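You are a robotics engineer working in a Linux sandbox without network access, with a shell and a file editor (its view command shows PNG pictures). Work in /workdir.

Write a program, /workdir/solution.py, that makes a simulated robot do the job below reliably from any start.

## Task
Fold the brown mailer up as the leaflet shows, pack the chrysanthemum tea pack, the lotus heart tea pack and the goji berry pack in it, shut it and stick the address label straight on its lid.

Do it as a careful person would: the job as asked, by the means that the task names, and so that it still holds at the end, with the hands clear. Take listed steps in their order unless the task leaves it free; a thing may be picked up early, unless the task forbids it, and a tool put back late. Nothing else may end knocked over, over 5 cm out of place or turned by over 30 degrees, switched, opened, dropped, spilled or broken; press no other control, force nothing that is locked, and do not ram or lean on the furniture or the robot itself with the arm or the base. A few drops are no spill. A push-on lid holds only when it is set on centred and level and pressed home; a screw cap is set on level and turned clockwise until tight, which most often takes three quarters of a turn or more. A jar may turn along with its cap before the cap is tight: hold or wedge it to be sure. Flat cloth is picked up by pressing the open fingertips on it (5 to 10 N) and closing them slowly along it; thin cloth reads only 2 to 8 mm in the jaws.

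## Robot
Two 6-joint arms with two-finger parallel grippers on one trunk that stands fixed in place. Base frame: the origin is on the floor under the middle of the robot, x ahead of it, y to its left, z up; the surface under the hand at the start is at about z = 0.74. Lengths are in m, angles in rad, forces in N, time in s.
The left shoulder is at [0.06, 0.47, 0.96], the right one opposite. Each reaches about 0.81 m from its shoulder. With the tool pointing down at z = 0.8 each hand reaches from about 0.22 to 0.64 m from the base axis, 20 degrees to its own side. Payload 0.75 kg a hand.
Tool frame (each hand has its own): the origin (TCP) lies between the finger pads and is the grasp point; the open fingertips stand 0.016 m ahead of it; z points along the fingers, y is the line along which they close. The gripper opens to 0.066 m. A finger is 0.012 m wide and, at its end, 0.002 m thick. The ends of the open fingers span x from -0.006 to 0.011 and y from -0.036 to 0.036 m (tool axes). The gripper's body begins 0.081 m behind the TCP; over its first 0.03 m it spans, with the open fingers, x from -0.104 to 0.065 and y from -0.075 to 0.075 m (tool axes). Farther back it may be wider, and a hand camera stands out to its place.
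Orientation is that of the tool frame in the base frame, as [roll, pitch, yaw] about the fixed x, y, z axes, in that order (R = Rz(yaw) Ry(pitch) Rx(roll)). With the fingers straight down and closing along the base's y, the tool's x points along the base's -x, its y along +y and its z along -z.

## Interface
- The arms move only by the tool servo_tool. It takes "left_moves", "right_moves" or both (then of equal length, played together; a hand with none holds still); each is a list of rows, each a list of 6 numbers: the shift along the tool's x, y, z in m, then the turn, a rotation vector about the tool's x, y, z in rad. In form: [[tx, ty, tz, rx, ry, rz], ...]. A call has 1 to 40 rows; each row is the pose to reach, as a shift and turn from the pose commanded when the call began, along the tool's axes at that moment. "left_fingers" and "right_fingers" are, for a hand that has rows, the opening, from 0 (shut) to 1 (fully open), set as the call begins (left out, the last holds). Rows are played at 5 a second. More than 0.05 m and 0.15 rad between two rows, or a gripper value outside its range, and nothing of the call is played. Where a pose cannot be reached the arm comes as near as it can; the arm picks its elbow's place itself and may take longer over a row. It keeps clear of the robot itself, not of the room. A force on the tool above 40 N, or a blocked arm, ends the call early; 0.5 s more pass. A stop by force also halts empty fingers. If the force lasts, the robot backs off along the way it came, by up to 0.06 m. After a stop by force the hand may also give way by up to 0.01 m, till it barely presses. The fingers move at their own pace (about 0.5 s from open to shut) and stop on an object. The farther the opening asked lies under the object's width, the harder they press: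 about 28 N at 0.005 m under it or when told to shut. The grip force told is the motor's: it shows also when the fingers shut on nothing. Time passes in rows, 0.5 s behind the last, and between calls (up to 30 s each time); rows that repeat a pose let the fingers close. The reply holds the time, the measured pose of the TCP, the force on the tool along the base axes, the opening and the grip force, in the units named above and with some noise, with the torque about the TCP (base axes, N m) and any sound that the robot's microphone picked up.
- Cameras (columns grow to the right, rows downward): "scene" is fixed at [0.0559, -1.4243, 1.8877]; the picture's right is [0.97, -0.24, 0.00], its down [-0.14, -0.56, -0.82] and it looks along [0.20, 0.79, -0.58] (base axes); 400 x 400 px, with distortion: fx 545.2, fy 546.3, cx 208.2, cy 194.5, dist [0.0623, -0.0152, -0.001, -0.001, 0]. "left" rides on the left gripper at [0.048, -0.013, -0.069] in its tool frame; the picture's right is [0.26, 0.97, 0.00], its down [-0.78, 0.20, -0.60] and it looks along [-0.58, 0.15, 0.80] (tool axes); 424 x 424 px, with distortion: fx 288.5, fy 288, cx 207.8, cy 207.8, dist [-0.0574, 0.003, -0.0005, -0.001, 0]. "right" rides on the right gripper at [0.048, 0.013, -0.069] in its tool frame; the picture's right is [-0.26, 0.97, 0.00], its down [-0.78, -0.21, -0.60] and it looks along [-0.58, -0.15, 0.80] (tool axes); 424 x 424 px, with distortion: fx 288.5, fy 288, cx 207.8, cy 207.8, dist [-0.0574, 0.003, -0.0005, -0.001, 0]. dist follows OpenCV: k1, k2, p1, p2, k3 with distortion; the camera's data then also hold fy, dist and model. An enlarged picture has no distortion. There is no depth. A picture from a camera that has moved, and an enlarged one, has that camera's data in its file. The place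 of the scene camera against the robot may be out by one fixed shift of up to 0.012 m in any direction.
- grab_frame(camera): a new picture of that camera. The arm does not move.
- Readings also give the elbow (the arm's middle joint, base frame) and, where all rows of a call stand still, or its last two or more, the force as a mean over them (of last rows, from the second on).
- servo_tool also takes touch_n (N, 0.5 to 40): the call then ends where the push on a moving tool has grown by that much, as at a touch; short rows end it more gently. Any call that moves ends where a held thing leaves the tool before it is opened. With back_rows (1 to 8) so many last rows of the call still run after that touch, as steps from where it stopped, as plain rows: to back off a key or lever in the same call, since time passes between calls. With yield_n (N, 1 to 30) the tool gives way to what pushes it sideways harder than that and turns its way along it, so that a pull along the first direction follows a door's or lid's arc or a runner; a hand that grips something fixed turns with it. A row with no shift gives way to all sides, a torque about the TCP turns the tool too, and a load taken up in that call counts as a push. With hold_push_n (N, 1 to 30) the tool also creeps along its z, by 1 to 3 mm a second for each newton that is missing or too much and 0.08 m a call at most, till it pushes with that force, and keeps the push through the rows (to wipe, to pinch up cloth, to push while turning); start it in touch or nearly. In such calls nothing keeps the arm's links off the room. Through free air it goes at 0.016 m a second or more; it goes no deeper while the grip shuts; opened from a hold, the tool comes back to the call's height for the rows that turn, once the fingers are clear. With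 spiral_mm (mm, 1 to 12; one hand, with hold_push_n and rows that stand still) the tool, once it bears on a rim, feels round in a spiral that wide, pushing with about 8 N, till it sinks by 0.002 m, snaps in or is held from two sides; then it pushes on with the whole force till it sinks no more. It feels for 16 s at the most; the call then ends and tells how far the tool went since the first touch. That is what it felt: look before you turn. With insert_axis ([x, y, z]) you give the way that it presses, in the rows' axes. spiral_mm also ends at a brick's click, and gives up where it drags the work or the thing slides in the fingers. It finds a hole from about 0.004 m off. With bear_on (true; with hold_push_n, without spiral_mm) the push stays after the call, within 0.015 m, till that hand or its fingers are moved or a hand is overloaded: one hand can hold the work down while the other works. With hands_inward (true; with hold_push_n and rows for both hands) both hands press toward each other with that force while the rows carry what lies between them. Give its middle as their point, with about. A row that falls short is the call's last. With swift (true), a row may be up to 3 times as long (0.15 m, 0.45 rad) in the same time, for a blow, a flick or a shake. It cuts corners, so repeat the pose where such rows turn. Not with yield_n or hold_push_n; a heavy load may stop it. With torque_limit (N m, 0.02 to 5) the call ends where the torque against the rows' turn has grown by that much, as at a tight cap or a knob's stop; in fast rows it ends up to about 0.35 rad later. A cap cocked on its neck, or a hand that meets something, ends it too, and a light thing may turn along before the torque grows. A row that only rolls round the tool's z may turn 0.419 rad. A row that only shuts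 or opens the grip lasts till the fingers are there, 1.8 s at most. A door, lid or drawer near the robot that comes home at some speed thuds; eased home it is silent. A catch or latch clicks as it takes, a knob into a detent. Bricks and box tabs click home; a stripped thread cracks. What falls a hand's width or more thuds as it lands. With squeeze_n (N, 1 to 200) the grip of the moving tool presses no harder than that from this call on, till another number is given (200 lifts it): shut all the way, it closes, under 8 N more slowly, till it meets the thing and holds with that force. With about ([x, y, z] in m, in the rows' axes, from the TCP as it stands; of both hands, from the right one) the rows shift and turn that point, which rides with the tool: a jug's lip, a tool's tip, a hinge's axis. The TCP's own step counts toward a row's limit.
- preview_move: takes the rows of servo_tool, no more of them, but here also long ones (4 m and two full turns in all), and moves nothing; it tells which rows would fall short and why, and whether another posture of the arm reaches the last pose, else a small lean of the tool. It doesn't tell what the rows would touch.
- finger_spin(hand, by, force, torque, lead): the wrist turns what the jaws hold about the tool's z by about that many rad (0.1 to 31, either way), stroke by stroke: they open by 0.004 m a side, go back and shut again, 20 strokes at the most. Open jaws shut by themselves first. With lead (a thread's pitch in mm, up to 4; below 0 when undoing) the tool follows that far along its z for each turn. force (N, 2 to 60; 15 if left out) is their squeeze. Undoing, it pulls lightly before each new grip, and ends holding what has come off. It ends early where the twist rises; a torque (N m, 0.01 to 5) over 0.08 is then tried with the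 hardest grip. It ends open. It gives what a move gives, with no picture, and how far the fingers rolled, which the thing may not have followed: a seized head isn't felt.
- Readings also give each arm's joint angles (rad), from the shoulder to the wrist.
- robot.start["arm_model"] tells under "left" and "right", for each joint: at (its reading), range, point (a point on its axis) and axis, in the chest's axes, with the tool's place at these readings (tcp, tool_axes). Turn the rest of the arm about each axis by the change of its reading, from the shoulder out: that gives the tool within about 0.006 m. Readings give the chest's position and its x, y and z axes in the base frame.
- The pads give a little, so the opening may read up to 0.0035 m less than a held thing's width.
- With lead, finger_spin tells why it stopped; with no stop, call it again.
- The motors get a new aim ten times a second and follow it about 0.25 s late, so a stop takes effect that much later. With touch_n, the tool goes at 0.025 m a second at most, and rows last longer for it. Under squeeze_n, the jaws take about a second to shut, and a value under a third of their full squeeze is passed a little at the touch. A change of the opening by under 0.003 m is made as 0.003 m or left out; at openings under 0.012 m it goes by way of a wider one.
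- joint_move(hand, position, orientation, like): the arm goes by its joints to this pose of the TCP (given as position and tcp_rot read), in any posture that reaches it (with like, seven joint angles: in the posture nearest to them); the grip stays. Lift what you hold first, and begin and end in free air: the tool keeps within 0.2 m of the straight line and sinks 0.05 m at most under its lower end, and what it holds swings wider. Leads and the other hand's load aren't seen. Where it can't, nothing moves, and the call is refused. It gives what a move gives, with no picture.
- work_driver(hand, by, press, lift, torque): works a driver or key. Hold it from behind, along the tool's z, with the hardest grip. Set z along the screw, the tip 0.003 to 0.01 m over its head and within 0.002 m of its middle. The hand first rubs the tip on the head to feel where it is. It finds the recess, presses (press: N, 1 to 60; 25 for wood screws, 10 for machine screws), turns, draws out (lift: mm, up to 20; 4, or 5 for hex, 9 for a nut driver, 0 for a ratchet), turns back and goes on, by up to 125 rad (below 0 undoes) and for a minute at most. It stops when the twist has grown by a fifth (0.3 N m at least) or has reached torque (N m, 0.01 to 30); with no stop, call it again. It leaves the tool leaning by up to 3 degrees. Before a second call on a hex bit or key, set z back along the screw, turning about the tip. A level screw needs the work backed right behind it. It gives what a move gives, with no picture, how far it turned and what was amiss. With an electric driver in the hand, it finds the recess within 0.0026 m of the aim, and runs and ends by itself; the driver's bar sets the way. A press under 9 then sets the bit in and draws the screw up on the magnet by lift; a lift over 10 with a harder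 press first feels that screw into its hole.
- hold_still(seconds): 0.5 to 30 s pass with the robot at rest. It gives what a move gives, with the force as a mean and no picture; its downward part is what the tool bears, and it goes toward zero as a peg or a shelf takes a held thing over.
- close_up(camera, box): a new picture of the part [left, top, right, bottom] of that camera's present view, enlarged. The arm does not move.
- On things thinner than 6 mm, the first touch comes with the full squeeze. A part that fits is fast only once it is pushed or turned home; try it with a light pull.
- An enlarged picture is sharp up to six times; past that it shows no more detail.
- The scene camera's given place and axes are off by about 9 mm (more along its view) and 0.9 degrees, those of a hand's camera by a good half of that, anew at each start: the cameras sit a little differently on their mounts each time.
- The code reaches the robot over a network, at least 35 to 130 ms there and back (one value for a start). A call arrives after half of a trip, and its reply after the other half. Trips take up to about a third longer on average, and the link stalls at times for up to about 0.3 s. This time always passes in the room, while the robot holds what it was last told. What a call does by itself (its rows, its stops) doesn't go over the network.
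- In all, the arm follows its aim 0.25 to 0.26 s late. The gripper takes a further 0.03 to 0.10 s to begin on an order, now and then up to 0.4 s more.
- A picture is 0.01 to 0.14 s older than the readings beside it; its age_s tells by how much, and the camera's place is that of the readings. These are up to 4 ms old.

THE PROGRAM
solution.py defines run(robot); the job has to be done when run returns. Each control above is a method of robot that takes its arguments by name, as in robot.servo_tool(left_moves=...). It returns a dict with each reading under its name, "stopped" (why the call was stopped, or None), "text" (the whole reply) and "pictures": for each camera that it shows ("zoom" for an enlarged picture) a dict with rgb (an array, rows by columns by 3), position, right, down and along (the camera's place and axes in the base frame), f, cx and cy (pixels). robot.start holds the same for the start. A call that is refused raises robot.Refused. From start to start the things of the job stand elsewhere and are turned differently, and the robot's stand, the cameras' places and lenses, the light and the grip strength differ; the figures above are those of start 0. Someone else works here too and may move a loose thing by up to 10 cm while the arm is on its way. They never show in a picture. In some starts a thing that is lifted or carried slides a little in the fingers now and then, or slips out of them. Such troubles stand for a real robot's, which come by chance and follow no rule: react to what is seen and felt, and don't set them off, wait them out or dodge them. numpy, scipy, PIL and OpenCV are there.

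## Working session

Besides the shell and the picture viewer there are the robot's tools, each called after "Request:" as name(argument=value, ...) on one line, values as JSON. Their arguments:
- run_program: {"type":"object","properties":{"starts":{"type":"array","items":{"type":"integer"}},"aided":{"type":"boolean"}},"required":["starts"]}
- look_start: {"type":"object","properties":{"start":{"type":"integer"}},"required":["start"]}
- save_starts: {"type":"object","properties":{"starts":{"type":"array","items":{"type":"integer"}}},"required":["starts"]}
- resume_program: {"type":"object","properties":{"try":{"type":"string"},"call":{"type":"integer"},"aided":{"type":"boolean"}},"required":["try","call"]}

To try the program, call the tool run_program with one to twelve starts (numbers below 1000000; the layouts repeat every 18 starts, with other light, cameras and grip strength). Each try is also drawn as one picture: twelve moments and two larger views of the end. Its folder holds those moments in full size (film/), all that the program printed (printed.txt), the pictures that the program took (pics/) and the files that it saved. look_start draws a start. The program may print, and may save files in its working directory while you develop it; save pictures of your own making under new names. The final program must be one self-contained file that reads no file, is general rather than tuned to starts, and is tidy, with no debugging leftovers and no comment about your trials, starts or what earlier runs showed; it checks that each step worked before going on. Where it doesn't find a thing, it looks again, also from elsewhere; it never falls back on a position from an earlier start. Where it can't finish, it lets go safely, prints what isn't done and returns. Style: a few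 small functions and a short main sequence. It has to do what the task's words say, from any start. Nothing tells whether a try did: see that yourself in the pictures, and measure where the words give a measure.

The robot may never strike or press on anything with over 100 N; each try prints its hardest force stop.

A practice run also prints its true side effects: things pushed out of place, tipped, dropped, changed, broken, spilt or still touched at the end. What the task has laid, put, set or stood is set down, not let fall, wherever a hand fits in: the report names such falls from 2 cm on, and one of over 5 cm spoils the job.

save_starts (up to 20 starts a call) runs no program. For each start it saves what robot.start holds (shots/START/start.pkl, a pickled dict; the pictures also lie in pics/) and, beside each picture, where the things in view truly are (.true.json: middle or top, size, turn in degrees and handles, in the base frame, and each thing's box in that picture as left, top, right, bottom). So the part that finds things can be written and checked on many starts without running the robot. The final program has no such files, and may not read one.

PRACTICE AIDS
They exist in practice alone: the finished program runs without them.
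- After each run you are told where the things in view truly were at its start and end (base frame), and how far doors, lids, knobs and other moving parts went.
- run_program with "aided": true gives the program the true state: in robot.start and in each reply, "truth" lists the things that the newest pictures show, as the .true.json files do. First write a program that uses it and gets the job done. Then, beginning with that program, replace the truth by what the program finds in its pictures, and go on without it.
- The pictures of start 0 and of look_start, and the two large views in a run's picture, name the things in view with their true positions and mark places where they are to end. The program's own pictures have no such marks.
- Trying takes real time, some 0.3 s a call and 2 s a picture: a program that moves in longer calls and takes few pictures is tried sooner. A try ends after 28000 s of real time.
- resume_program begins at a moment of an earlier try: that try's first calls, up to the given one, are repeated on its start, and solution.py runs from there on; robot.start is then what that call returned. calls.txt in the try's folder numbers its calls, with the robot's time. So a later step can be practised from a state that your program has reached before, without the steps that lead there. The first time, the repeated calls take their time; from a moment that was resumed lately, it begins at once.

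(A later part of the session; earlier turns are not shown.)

View /workdir/pics/a.png

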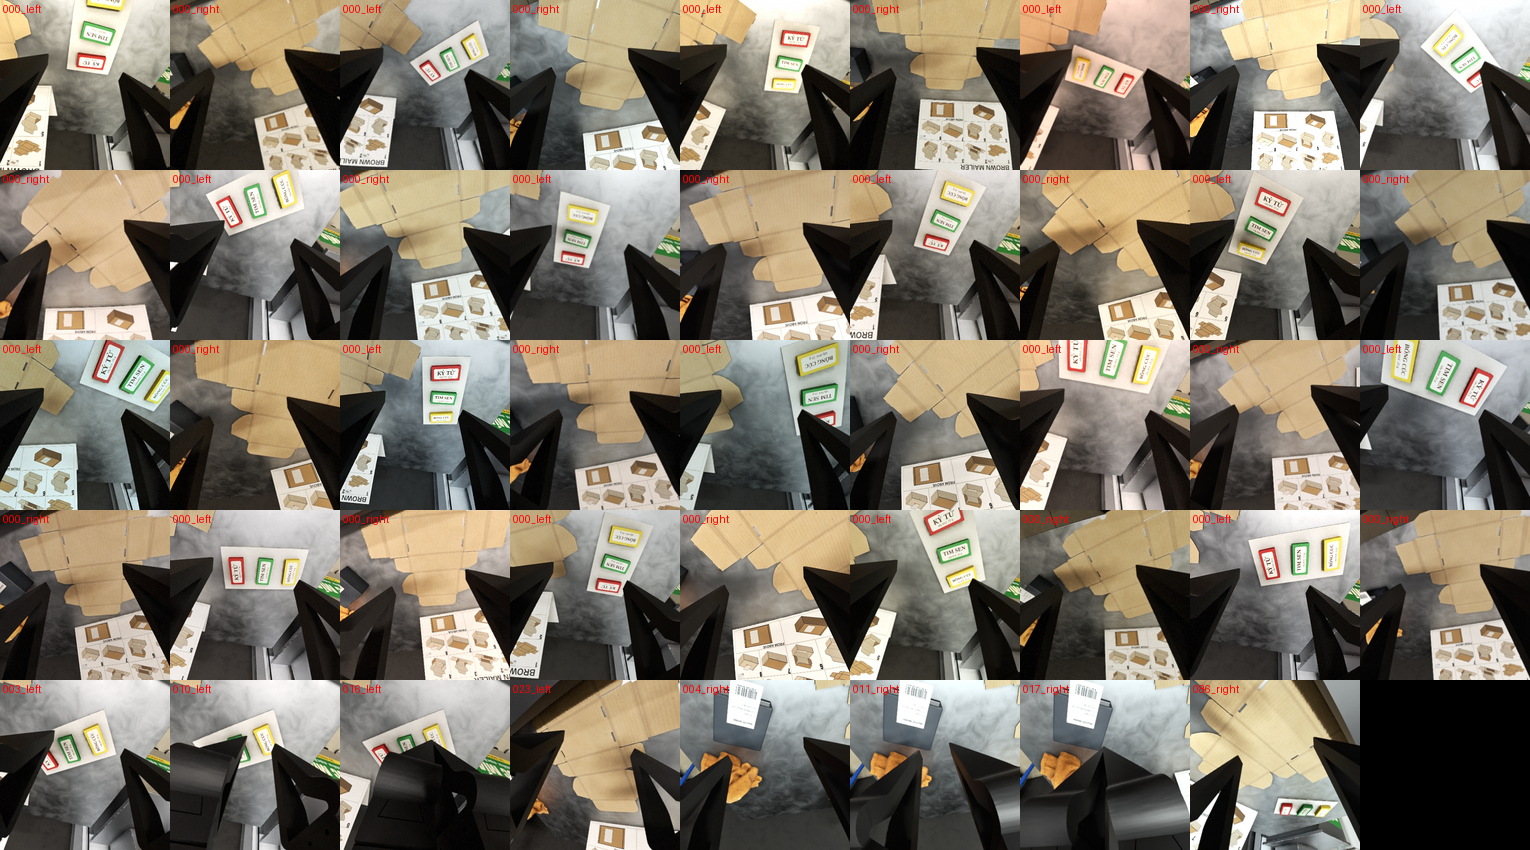

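```bash
cd /workdir; ls; wc -l src/* dev/*
```

```text
__pycache__
dev
f.sh
geo.py
last.sh
mk.sh
mont.py
pics
runs
shots
solution.py
src
start0
    356 src/a_motion.py
    101 src/b_model.py
    237 src/c_track.py
    202 src/d_find.py
    505 src/e_fold.py
    238 src/f_main.py
      0 dev/__pycache__
      5 dev/an.py
     13 dev/an1.py
     21 dev/an10.py
     29 dev/an11.py
     11 dev/an12.py
     15 dev/an13.py
      9 dev/an14.py
     10 dev/an15.py
     15 dev/an2.py
     12 dev/an3.py
     12 dev/an4.py
     45 dev/an5.py
     33 dev/an6.py
      8 dev/an7.py
     39 dev/an8.py
     18 dev/an9.py
    238 dev/core.py
     85 dev/dev.py
     91 dev/dry.py
     14 dev/e.py
     17 dev/e1.py
     25 dev/e10.py
     11 dev/e2.py
     23 dev/e3.py
     24 dev/e4.py
     21 dev/e5.py
     11 dev/e6.py
     23 dev/e7.py
     19 dev/e8.py
     31 dev/e9.py
     14 dev/e_label.py
    765 dev/fr.npy
     32 dev/fr.py
     17 dev/fr2.py
     13 dev/kin0.py
     12 dev/lay.py
      8 dev/lg.py
    107 dev/lib.py
     10 dev/lq.py
     22 dev/model.py
     19 dev/off.py
     14 dev/p1.py
    102 dev/plan.py
     31 dev/sel.py
    185 dev/steps.py
     61 dev/steps_v1.py
     13 dev/tmp_steps.py
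     16 dev/trial.py
     78 dev/vis0.py
     79 dev/viz.py
   4165 total
```

```bash
cd /workdir; cat src/a_motion.py src/b_model.py
```

```text
"""Folds the mailer, packs the three tea packs, shuts the lid and sticks the label on it.

Poses are 4 x 4 matrices in the base frame, in m. Points on the mailer and on other things are given in mm in the
thing's own frame: u from the front wall toward the lid, v to the left, z up. Angles of creases are in degrees.
"""
import contextlib
import copy
import itertools

import cv2
import numpy as np
from numpy import degrees, radians
from numpy.linalg import inv, norm
from scipy.spatial.transform import Rotation

TABLE = 0.74
U, V, UP = np.eye(3)
NO_PUSH = np.zeros(3)
TIP = np.array([0.003, 0, 0.0155])
FULL_OPENING = 66


class Trouble(Exception):
    """A move or a step did not go as planned."""


# ---------------------------------------------------------------- geometry

def turn(axis, angle):
    return cv2.Rodrigues(np.asarray(axis, float) * angle)[0]


def pose(axes=np.eye(3), origin=(0, 0, 0)):
    matrix = np.eye(4)
    matrix[:3, :3], matrix[:3, 3] = axes, origin
    return matrix


def from_twist(twist):
    return pose(turn(twist[3:], 1), twist[:3])


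def to_twist(matrix):
    return np.r_[matrix[:3, 3], Rotation.from_matrix(matrix[:3, :3]).as_rotvec()]


def apply(matrix, points):
    return np.asarray(points) @ matrix[:3, :3].T + matrix[:3, 3]


def unit(vector):
    return np.asarray(vector, float) / norm(vector)


def shifted(matrix, shift):
    return pose(origin=shift) @ matrix


def on_table(x, y, yaw=0):
    return pose(turn(UP, radians(yaw)), [x, y, TABLE])


def yaw_of(matrix):
    return degrees(np.arctan2(matrix[1, 0], matrix[0, 0]))


def heading(azimuth, dip=0):
    azimuth, dip = radians([azimuth, dip])
    return np.array([np.cos(azimuth) * np.cos(dip), np.sin(azimuth) * np.cos(dip), -np.sin(dip)])


def tool_axes(along, across):
    """Tool axes with z along the given way and x as near as can be to across."""
    z = unit(along)
    x = unit(across - z * np.dot(across, z))
    return np.column_stack([x, np.cross(z, x), z])


def tool_at(frame, place, along, across, point=TIP):
    """The tool pose that puts a point of the tool on a place (mm) of a frame."""
    axes = tool_axes(along, across)
    return frame @ pose(axes, np.array(place) / 1000 - axes @ point)


def between(start, end, step=0.025, angle=0.12, count=1):
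    """At least count evenly spaced poses after start, up to end."""
    rotation, shift = to_twist(inv(start) @ end)[3:], end[:3, 3] - start[:3, 3]
    count = int(np.ceil(max(count, norm(shift) / step, norm(rotation) / angle)))
    return [pose(start[:3, :3] @ turn(rotation, t), start[:3, 3] + shift * t) for t in np.arange(1, count + 1) / count]


# ---------------------------------------------------------------- arms

JOINT_RANGE = np.array([[-3.054, -1.815, 0.035, -3.054, -1.8326, -3.054], [3.054, 1.2217, 3.1067, 3.054, 2.199, 3.054]])
JOINT_STIFFNESS = np.array([160, 260, 400, 70, 110, 20])
UPPER_ARM, FOREARM, HAND = np.array([0.0595, 0, 0.3]), 0.3, 0.1998


class Arm:
    """One arm: its kinematics, a model of its soft joints, and moves given as true poses of the tool.

    A goal is a pose, or a pair of a pose and the force (N, base axes) with which the fingertip is to push there.
    """

    def __init__(self, rig, name, side):
        self.rig, self.name, self.side = rig, name, side
        self.shoulder = np.array([0.06, side * 0.47, 0.96])
        self.offsets, self.bias = np.zeros(6), np.zeros(6)
        axes = [[0.256 * side, -0.7758, -0.5767], [0.9667, 0.2055 * side, 0.1525 * side], [0, -0.5966, 0.8026]]
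        self.mount = pose(Rotation.from_matrix(axes).as_matrix(), [0.0478, -0.0127 * side, -0.0696])
        self.holding = False
        self.settle()

    def chain(self, q):
        """The tool's pose, the elbow and the wrist at these joint angles."""
        upper = turn(UP, -self.side * q[0]) @ turn(V, q[1])
        fore = upper @ turn(V, q[2])
        axes = fore @ turn(UP, -self.side * q[3]) @ turn(V, q[4]) @ turn(UP, -self.side * q[5])
        elbow = self.shoulder + upper @ UPPER_ARM
        wrist = elbow + FOREARM * fore[:, 2]
        return pose(axes, wrist + HAND * axes[:, 2]), elbow, wrist

    def forward(self, q):
        return self.chain(q)[0]

    def inverse(self, goal, near=None):
        """Joint angles for a tool pose: those nearest to near, or else with the wrist bent the usual way."""
        wrist = goal[:3, 3] - HAND * goal[:3, 2] - self.shoulder
        upper, crook = norm(UPPER_ARM), np.arctan2(UPPER_ARM[0], UPPER_ARM[2])
        cosine = (wrist @ wrist - upper ** 2 - FOREARM ** 2) / (2 * upper * FOREARM)
        if abs(cosine) > 1:
            raise Trouble(f'out of the {self.name} arm\'s reach')
        waist, bend = np.arctan2(wrist[1], wrist[0]), np.arccos(cosine)
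        rise = np.arctan2(norm(wrist[:2]), wrist[2]) - np.arctan2(FOREARM * np.sin(bend), upper + FOREARM * cosine)
        rest = (turn(UP, waist) @ turn(V, rise + bend)).T @ goal[:3, :3]
        signs = np.array([-self.side, 1, 1, -self.side, 1, -self.side])
        both = [signs * [waist, rise - crook, bend + crook, np.arctan2(k * rest[1, 2], k * rest[0, 2]),
                         k * np.arccos(np.clip(rest[2, 2], -1, 1)), np.arctan2(k * rest[2, 1], -k * rest[2, 0])]
                for k in (1, -1)]
        if near is None:
            return both[0]
        return min((near + (q - near + np.pi) % (2 * np.pi) - np.pi for q in both), key=lambda q: abs(q - near).sum())

    def room(self, q):
        """How far (rad) these joint angles are from the nearest end of a joint's range."""
        return min((q - self.offsets - JOINT_RANGE[0]).min(), (JOINT_RANGE[1] - q + self.offsets).min())

    def ease_of(self, goal):
        """How far (rad) a pose is from the joints' ends and from a straight wrist; below 0 if out of reach."""
        try:
            q = self.inverse(goal)
        except Trouble:
            return -1
        return min(self.room(q), q[4])

    def jacobian(self, q):
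        tip = apply(self.forward(q), TIP)
        return np.array([apply(self.forward(q + 1e-6 * step), TIP) - tip for step in np.eye(6)]).T / 1e-6

    def slack(self, q):
        """By how much (rad) each joint trails its command through friction, and by how much it sags."""
        tool, elbow, wrist = self.chain(q)
        masses = 0.6 * elbow + 0.375 * (elbow + wrist) + 0.9 * (wrist + 0.1 * tool[:3, 2]) - 2.25 * self.shoulder
        load = 9.81 * masses @ turn(UP, -self.side * q[0])[:, 0]
        return np.array([2.5, 7 + 1.6 * load, 7, 2.5, 3.5, 2.5]) / 1000, np.array([0, 4.5 + 2.4 * load, 5.5, -2.3, 0, 0]) / 1000

    def reading(self, what):
        return np.array(self.rig.reply[f'{self.name}_{what}'])

    def read_pose(self):
        return pose(Rotation.from_euler('xyz', self.reading('tcp_rot')).as_matrix(), self.reading('position'))

    def joints(self):
        """The joint angles as read, refined by the finer reading of the tool's pose."""
        coarse = np.delete(self.reading('joint angles'), 2)
        try:
            fine = self.inverse(self.read_pose(), coarse)
        except Trouble:
            return coarse
        return fine if abs(fine - coarse).max() < 0.02 else coarse

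    def actual(self):
        return self.forward(self.joints() + self.offsets)

    def goal(self):
        return self.forward(self.aim + self.offsets)

    def miss(self):
        return apply(self.goal(), TIP) - apply(self.actual(), TIP)

    def opening(self):
        return 1000 * float(self.reading('width'))

    def at(self, frame, place, lean_u, lean_v, azimuth, point=TIP):
        """The tool on a place with its body leaning by these slopes; all is mirrored for the right arm."""
        mirror = np.array([1, self.side, 1])
        return tool_at(frame, place * mirror, [-lean_u, -lean_v, -1] * mirror, heading(azimuth) * mirror, point * mirror)

    def way_in(self, frame, vector):
        """A direction given in a frame, mirrored for the right arm, in base axes."""
        return frame[:3, :3] @ (vector * np.array([1, self.side, 1]))

    def settle(self):
        """Makes the commanded pose equal to the pose as read, so that later rows start from a known pose."""
        position, angles = self.reading('position').round(4), self.reading('tcp_rot').round(3)
        self.command = pose(Rotation.from_euler('xyz', angles).as_matrix(), position)
        self.aim = self.joints() + self.slack(self.joints())[1]
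        self.way, self.push = np.zeros(6), NO_PUSH
        self.rig.call('joint_move', hand=self.name, position=position.tolist(), orientation=angles.tolist())

    def commands(self, path):
        """For each pair of joint angles and push: the pose to command, and the arm's state once it is there."""
        aim, way, push, rows = self.aim, self.way, self.push, []
        for q, force in path:
            give = self.jacobian(q).T / JOINT_STIFFNESS[:, None]
            q = q - self.offsets
            way = np.clip(way + (q - aim + 0.15 * give @ (force - push)) / 0.003, -1, 1)
            aim, push = q, force
            friction, sag = self.slack(q)
            rows.append((self.forward(q + give @ push + friction * way - sag + self.bias), aim, way, push))
        return rows

    def checked(self, q):
        if self.room(q) < 0:
            raise Trouble(f'beyond a joint\'s range in the {self.name} arm')
        return q

    def line(self, goals, step=0.025):
        """The path that runs straight through the goals."""
        start, q, push, path = self.goal(), self.aim + self.offsets, self.push, []
        for goal in goals:
            end, force = goal if isinstance(goal, tuple) else (goal, NO_PUSH)
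            poses = between(start, end, step, count=max(1, norm(force - push) / 6))
            for i, middle in enumerate(poses, 1):
                q = self.checked(self.inverse(middle, q))
                path.append((q, push + (force - push) * i / len(poses)))
            start, push = end, force
        return path

    def swing(self, goals):
        """The path on which the joints turn evenly from goal to goal."""
        start, path, shares = self.aim + self.offsets, [], np.linspace(0, 1, 41)
        for goal in goals:
            end = self.checked(self.inverse(goal))
            poses = [self.forward(start + (end - start) * t) for t in shares]
            steps = np.array([to_twist(inv(a) @ b) for a, b in zip(poses, poses[1:])])
            rows = np.r_[0, np.maximum(norm(steps[:, :3], axis=1) / 0.04, norm(steps[:, 3:], axis=1) / 0.135).cumsum()]
            marks = np.linspace(0, rows[-1], int(rows[-1]) + 2)[1:]
            path += [(start + (end - start) * t, NO_PUSH) for t in np.interp(marks, rows, shares)]
            start = end
        return path

    def go(self, *goals, step=0.025, **options):
        self.rig.go({self: goals}, step, **options)

    def fly(self, *goals, **options):
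        self.rig.fly({self: goals}, **options)

    def grip(self, opening, rows=3, **options):
        self.go(*[(self.goal(), self.push)] * rows, opening=opening, **options)

    def learn(self, gain):
        error = np.clip(self.aim - self.joints() - 0.002 * self.way, -0.01, 0.01)
        self.bias = np.clip(self.bias + gain * error, -0.012, 0.012)

    def trim(self):
        """In free air, takes out what is left between the goal and the place reached."""
        for _ in range(2):
            if norm(self.miss()) < 0.002:
                return
            error = self.aim - self.joints()
            self.learn(0.7 * (self.way * np.sign(error) > 0.9))
            self.way = np.where(abs(error) > 0.003, np.sign(error), self.way)
            self.go((self.goal(), self.push))

    def rise(self, height=0.1):
        self.go(shifted(self.goal(), 0.008 * UP), shifted(self.goal(), height * UP))

    def bear(self, force):
        """Presses down until the force reads as asked."""
        for _ in range(6):
            short = force - self.reading('ft_force')[2]
            if abs(short) < 3:
                return
            self.go((self.goal(), self.push - np.clip(0.7 * short, -8, 10) * UP))

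    def touch_down(self, goal, force):
        """Comes down on the surface at the goal and presses on it."""
        self.go(shifted(goal, 0.012 * UP))
        self.go(shifted(goal, 0.002 * UP), (shifted(goal, 0.002 * UP), -min(6, force / 2) * UP), step=0.006)
        self.bear(force)

    def crease(self, normal, rounds=8):
        """Keeps the fingertip on its goal against a crease that slowly gives, with 27 N at most."""
        for _ in range(rounds):
            more = min(np.clip(800 * self.miss() @ normal, -4, 4), 27 + self.reading('ft_force') @ normal)
            self.go((self.goal(), self.push + more * normal))


class Rig:
    """The robot with its two arms."""

    def __init__(self, robot):
        self.robot, self.reply, self.clicks = robot, robot.start, 0
        self.arms = self.left, self.right = Arm(self, 'left', 1), Arm(self, 'right', -1)
        self.left.other, self.right.other = self.right, self.left

    def call(self, name, **arguments):
        try:
            reply = getattr(self.robot, name)(**arguments)
        except self.robot.Refused as refusal:
            raise Trouble(f'{name} was refused: {refusal}') from None
        if 'left_position' in reply:
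            self.reply = reply
        self.clicks += str(reply.get('heard')).count('click')
        return reply

    def wait(self, seconds):
        self.call('hold_still', seconds=seconds)

    def go(self, goals, step=0.025, **options):
        self.play({arm: arm.line(poses, step) for arm, poses in goals.items()}, **options)

    def fly(self, goals, **options):
        paths = {arm: arm.swing(poses) for arm, poses in goals.items()}
        self.play(paths, **options)
        for arm, path in paths.items():
            arm.learn(0.3 * (abs(path[-1][0] - path[-3:][0][0]) > 0.01))

    def play(self, paths, opening=None, **options):
        """Plays the arms' paths together; the opening (mm) is set as they begin."""
        length = max(map(len, paths.values()))
        plans = {arm: arm.commands(path + path[-1:] * (length - len(path))) for arm, path in paths.items()}
        if opening is not None:
            options.update({f'{arm.name}_fingers': min(1, opening / FULL_OPENING) for arm in paths})
        rows, last = [], {arm: arm.command for arm in paths}
        for i in range(length):
            count = max(len(between(last[arm], plans[arm][i][0], 0.048, 0.145)) for arm in paths)
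            parts = [between(last[arm], plans[arm][i][0], 1, 4, count) for arm in paths]
            rows += [(i, dict(zip(paths, poses))) for poses in zip(*parts)]
            last = rows[-1][1]
        for first in range(0, len(rows), 40):
            part = rows[first:first + 40]
            moves = {f'{arm.name}_moves': [to_twist(inv(arm.command) @ row[arm]).tolist() for _, row in part] for arm in paths}
            reply = self.call('servo_tool', **moves, **options)
            for arm in paths:
                arm.command = part[-1][1][arm]
                _, arm.aim, arm.way, arm.push = plans[arm][part[-1][0]]
            stop = reply['stopped'] or ('out of reach' in reply['text'] and 'a pose was out of reach')
            if stop:
                for arm in paths:
                    arm.settle()
                if 'left the tool' not in stop or any(arm.holding for arm in paths):
                    raise Trouble(stop)
                done = part[min(int(stop.split('row ')[1].split()[0]), len(part)) - 1][0]
                return self.play({arm: path[min(done, len(path) - 1):] for arm, path in paths.items()}, **options)


# ---------------------------------------------------------------- the mailer's shape

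def mailer_panels():
    """For each panel of the flat blank: its parent, a point of its crease, the way out from it, and its outline."""
    def mirrored(half):
        return half + [(u, -v) for u, v in half[::-1]]

    panels = {
        'base': (None, None, None, mirrored([(-59, 98.2), (59, 98.2)])),
        'front': ('base', (-59, 0), (-1, 0), mirrored([(-113, 0.1), (-115, 6.5), (-119, 10), (-124, 11), (-124, 95), (-59, 95)])),
        'back': ('base', (59, 0), (1, 0), mirrored([(59, 95), (124, 95)])),
        'lid': ('back', (124, 0), (1, 0), mirrored([(124, 87), (238.7, 87)])),
        'tuck': ('lid', (238.7, 0), (1, 0), mirrored([(238.7, 82.5), (275, 82.5), (282.3, 81), (290.4, 75.8), (295, 69), (297.3, 60)])),
    }
    ear = [(62.6, 95), (62.6, 146), (66.5, 150), (106, 150), (120.3, 124.3), (122, 95)]
    wing = [(126.5, 87), (128.2, 96.5), (131.7, 105), (138, 114), (148, 124.3), (162, 135), (174.6, 142.8), (211.7, 142.8), (232, 87)]
    for side, name in ((1, 'left'), (-1, 'right')):
        for panel, parent, crease, outline in (
                ('front ear', 'front', 95, [(-u, v) for u, v in ear[::-1]]),
                ('back ear', 'back', 95, ear),
                ('wing', 'lid', 87, wing),
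                ('outer', 'base', 98.2, [(-60.4, 98.2), (-60.4, 163.4), (60.4, 163.4), (60.4, 98.2)]),
                ('top', f'{name} outer', 163.4, [(-56.4, 163.4), (-56.1, 170.2), (56.1, 170.2), (56.4, 163.4)]),
                ('inner', f'{name} top', 170.2, [(-56.1, 170.2), (-53.3, 233.5), (53.3, 233.5), (56.1, 170.2)])):
            panels[f'{name} {panel}'] = (parent, (0, side * crease), (0, side), [(u, side * v) for u, v in outline[::side]])
    return panels


PANELS = mailer_panels()
NAMES = list(PANELS)
CARD = 0.003


def crease_line(name):
    """A point (m) and the axis of a panel's crease in the flat blank."""
    _, point, out, _ = PANELS[name]
    return np.array([point[0] / 1000, point[1] / 1000, CARD / 2]), np.array([out[1], -out[0], 0.])


def folded(angles):
    """For each panel, the transform from the flat blank to its place at these crease angles."""
    frames = {'base': np.eye(4)}
    for name in NAMES[1:]:
        point, axis = crease_line(name)
        axes = turn(axis, radians(angles.get(name, 0)))
        frames[name] = frames[PANELS[name][0]] @ pose(axes, point - axes @ point)
    return frames


def spot(angles, panel, u, v, z=0):
    """Where a point of the flat blank lies when it is folded to these angles."""
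    return apply(folded(angles)[panel], np.array([u, v, z]) / 1000) * 1000


def carries(name, panel):
    """Whether the panel moves when the crease of that name is folded."""
    return panel is not None and (panel == name or carries(name, PANELS[panel][0]))


def panel_map():
    """The number of the panel at each mm of the flat blank, which lies round the middle of this picture."""
    picture = np.full((640, 640), -1, np.int16)
    for i, name in enumerate(NAMES):
        cv2.fillPoly(picture, [np.int32((np.array(PANELS[name][3]) + 320) * 8)], i, shift=3)
    return picture


PANEL_MAP = panel_map()


def panel_at(points):
    cells = np.clip(np.nan_to_num(points[..., :2]) * 1000 + 320.5, 0, 639).astype(int)
    return PANEL_MAP[cells[..., 1], cells[..., 0]]


def outline_points(outline, spacing):
    """Evenly spaced points (m) on a clockwise outline (mm), and the way out at each."""
    points, outward = [], []
    corners = np.c_[np.array(outline, float), np.zeros(len(outline))]
    for start, end in zip(corners, np.roll(corners, -1, 0)):
        count = int(round(norm(end - start) / spacing))
        points += [(start + (end - start) * (i + 0.5) / count) / 1000 for i in range(count)]
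        outward += [np.cross(UP, unit(end - start))] * count
    return np.array(points), np.array(outward)


def mailer_edges():
    """Points on the panels' edges, the way out, the panel, and the panel whose crease it is (0 at a cut edge)."""
    edges = []
    for i, name in enumerate(NAMES):
        points, outward = outline_points(PANELS[name][3], 5)
        for point, out, beyond in zip(points, outward, panel_at(points + 0.002 * outward)):
            joined = beyond >= 0 and (PANELS[NAMES[beyond]][0] == name or PANELS[name][0] == NAMES[beyond])
            edges.append((point, out, i, max(i, beyond) if joined else 0))
    return [np.array(column) for column in zip(*edges)]


EDGE_POINT, EDGE_OUT, EDGE_PANEL, EDGE_CREASE = mailer_edges()
CARRIES = np.array([[carries(name, panel) for name in NAMES[1:]] for panel in NAMES])
```

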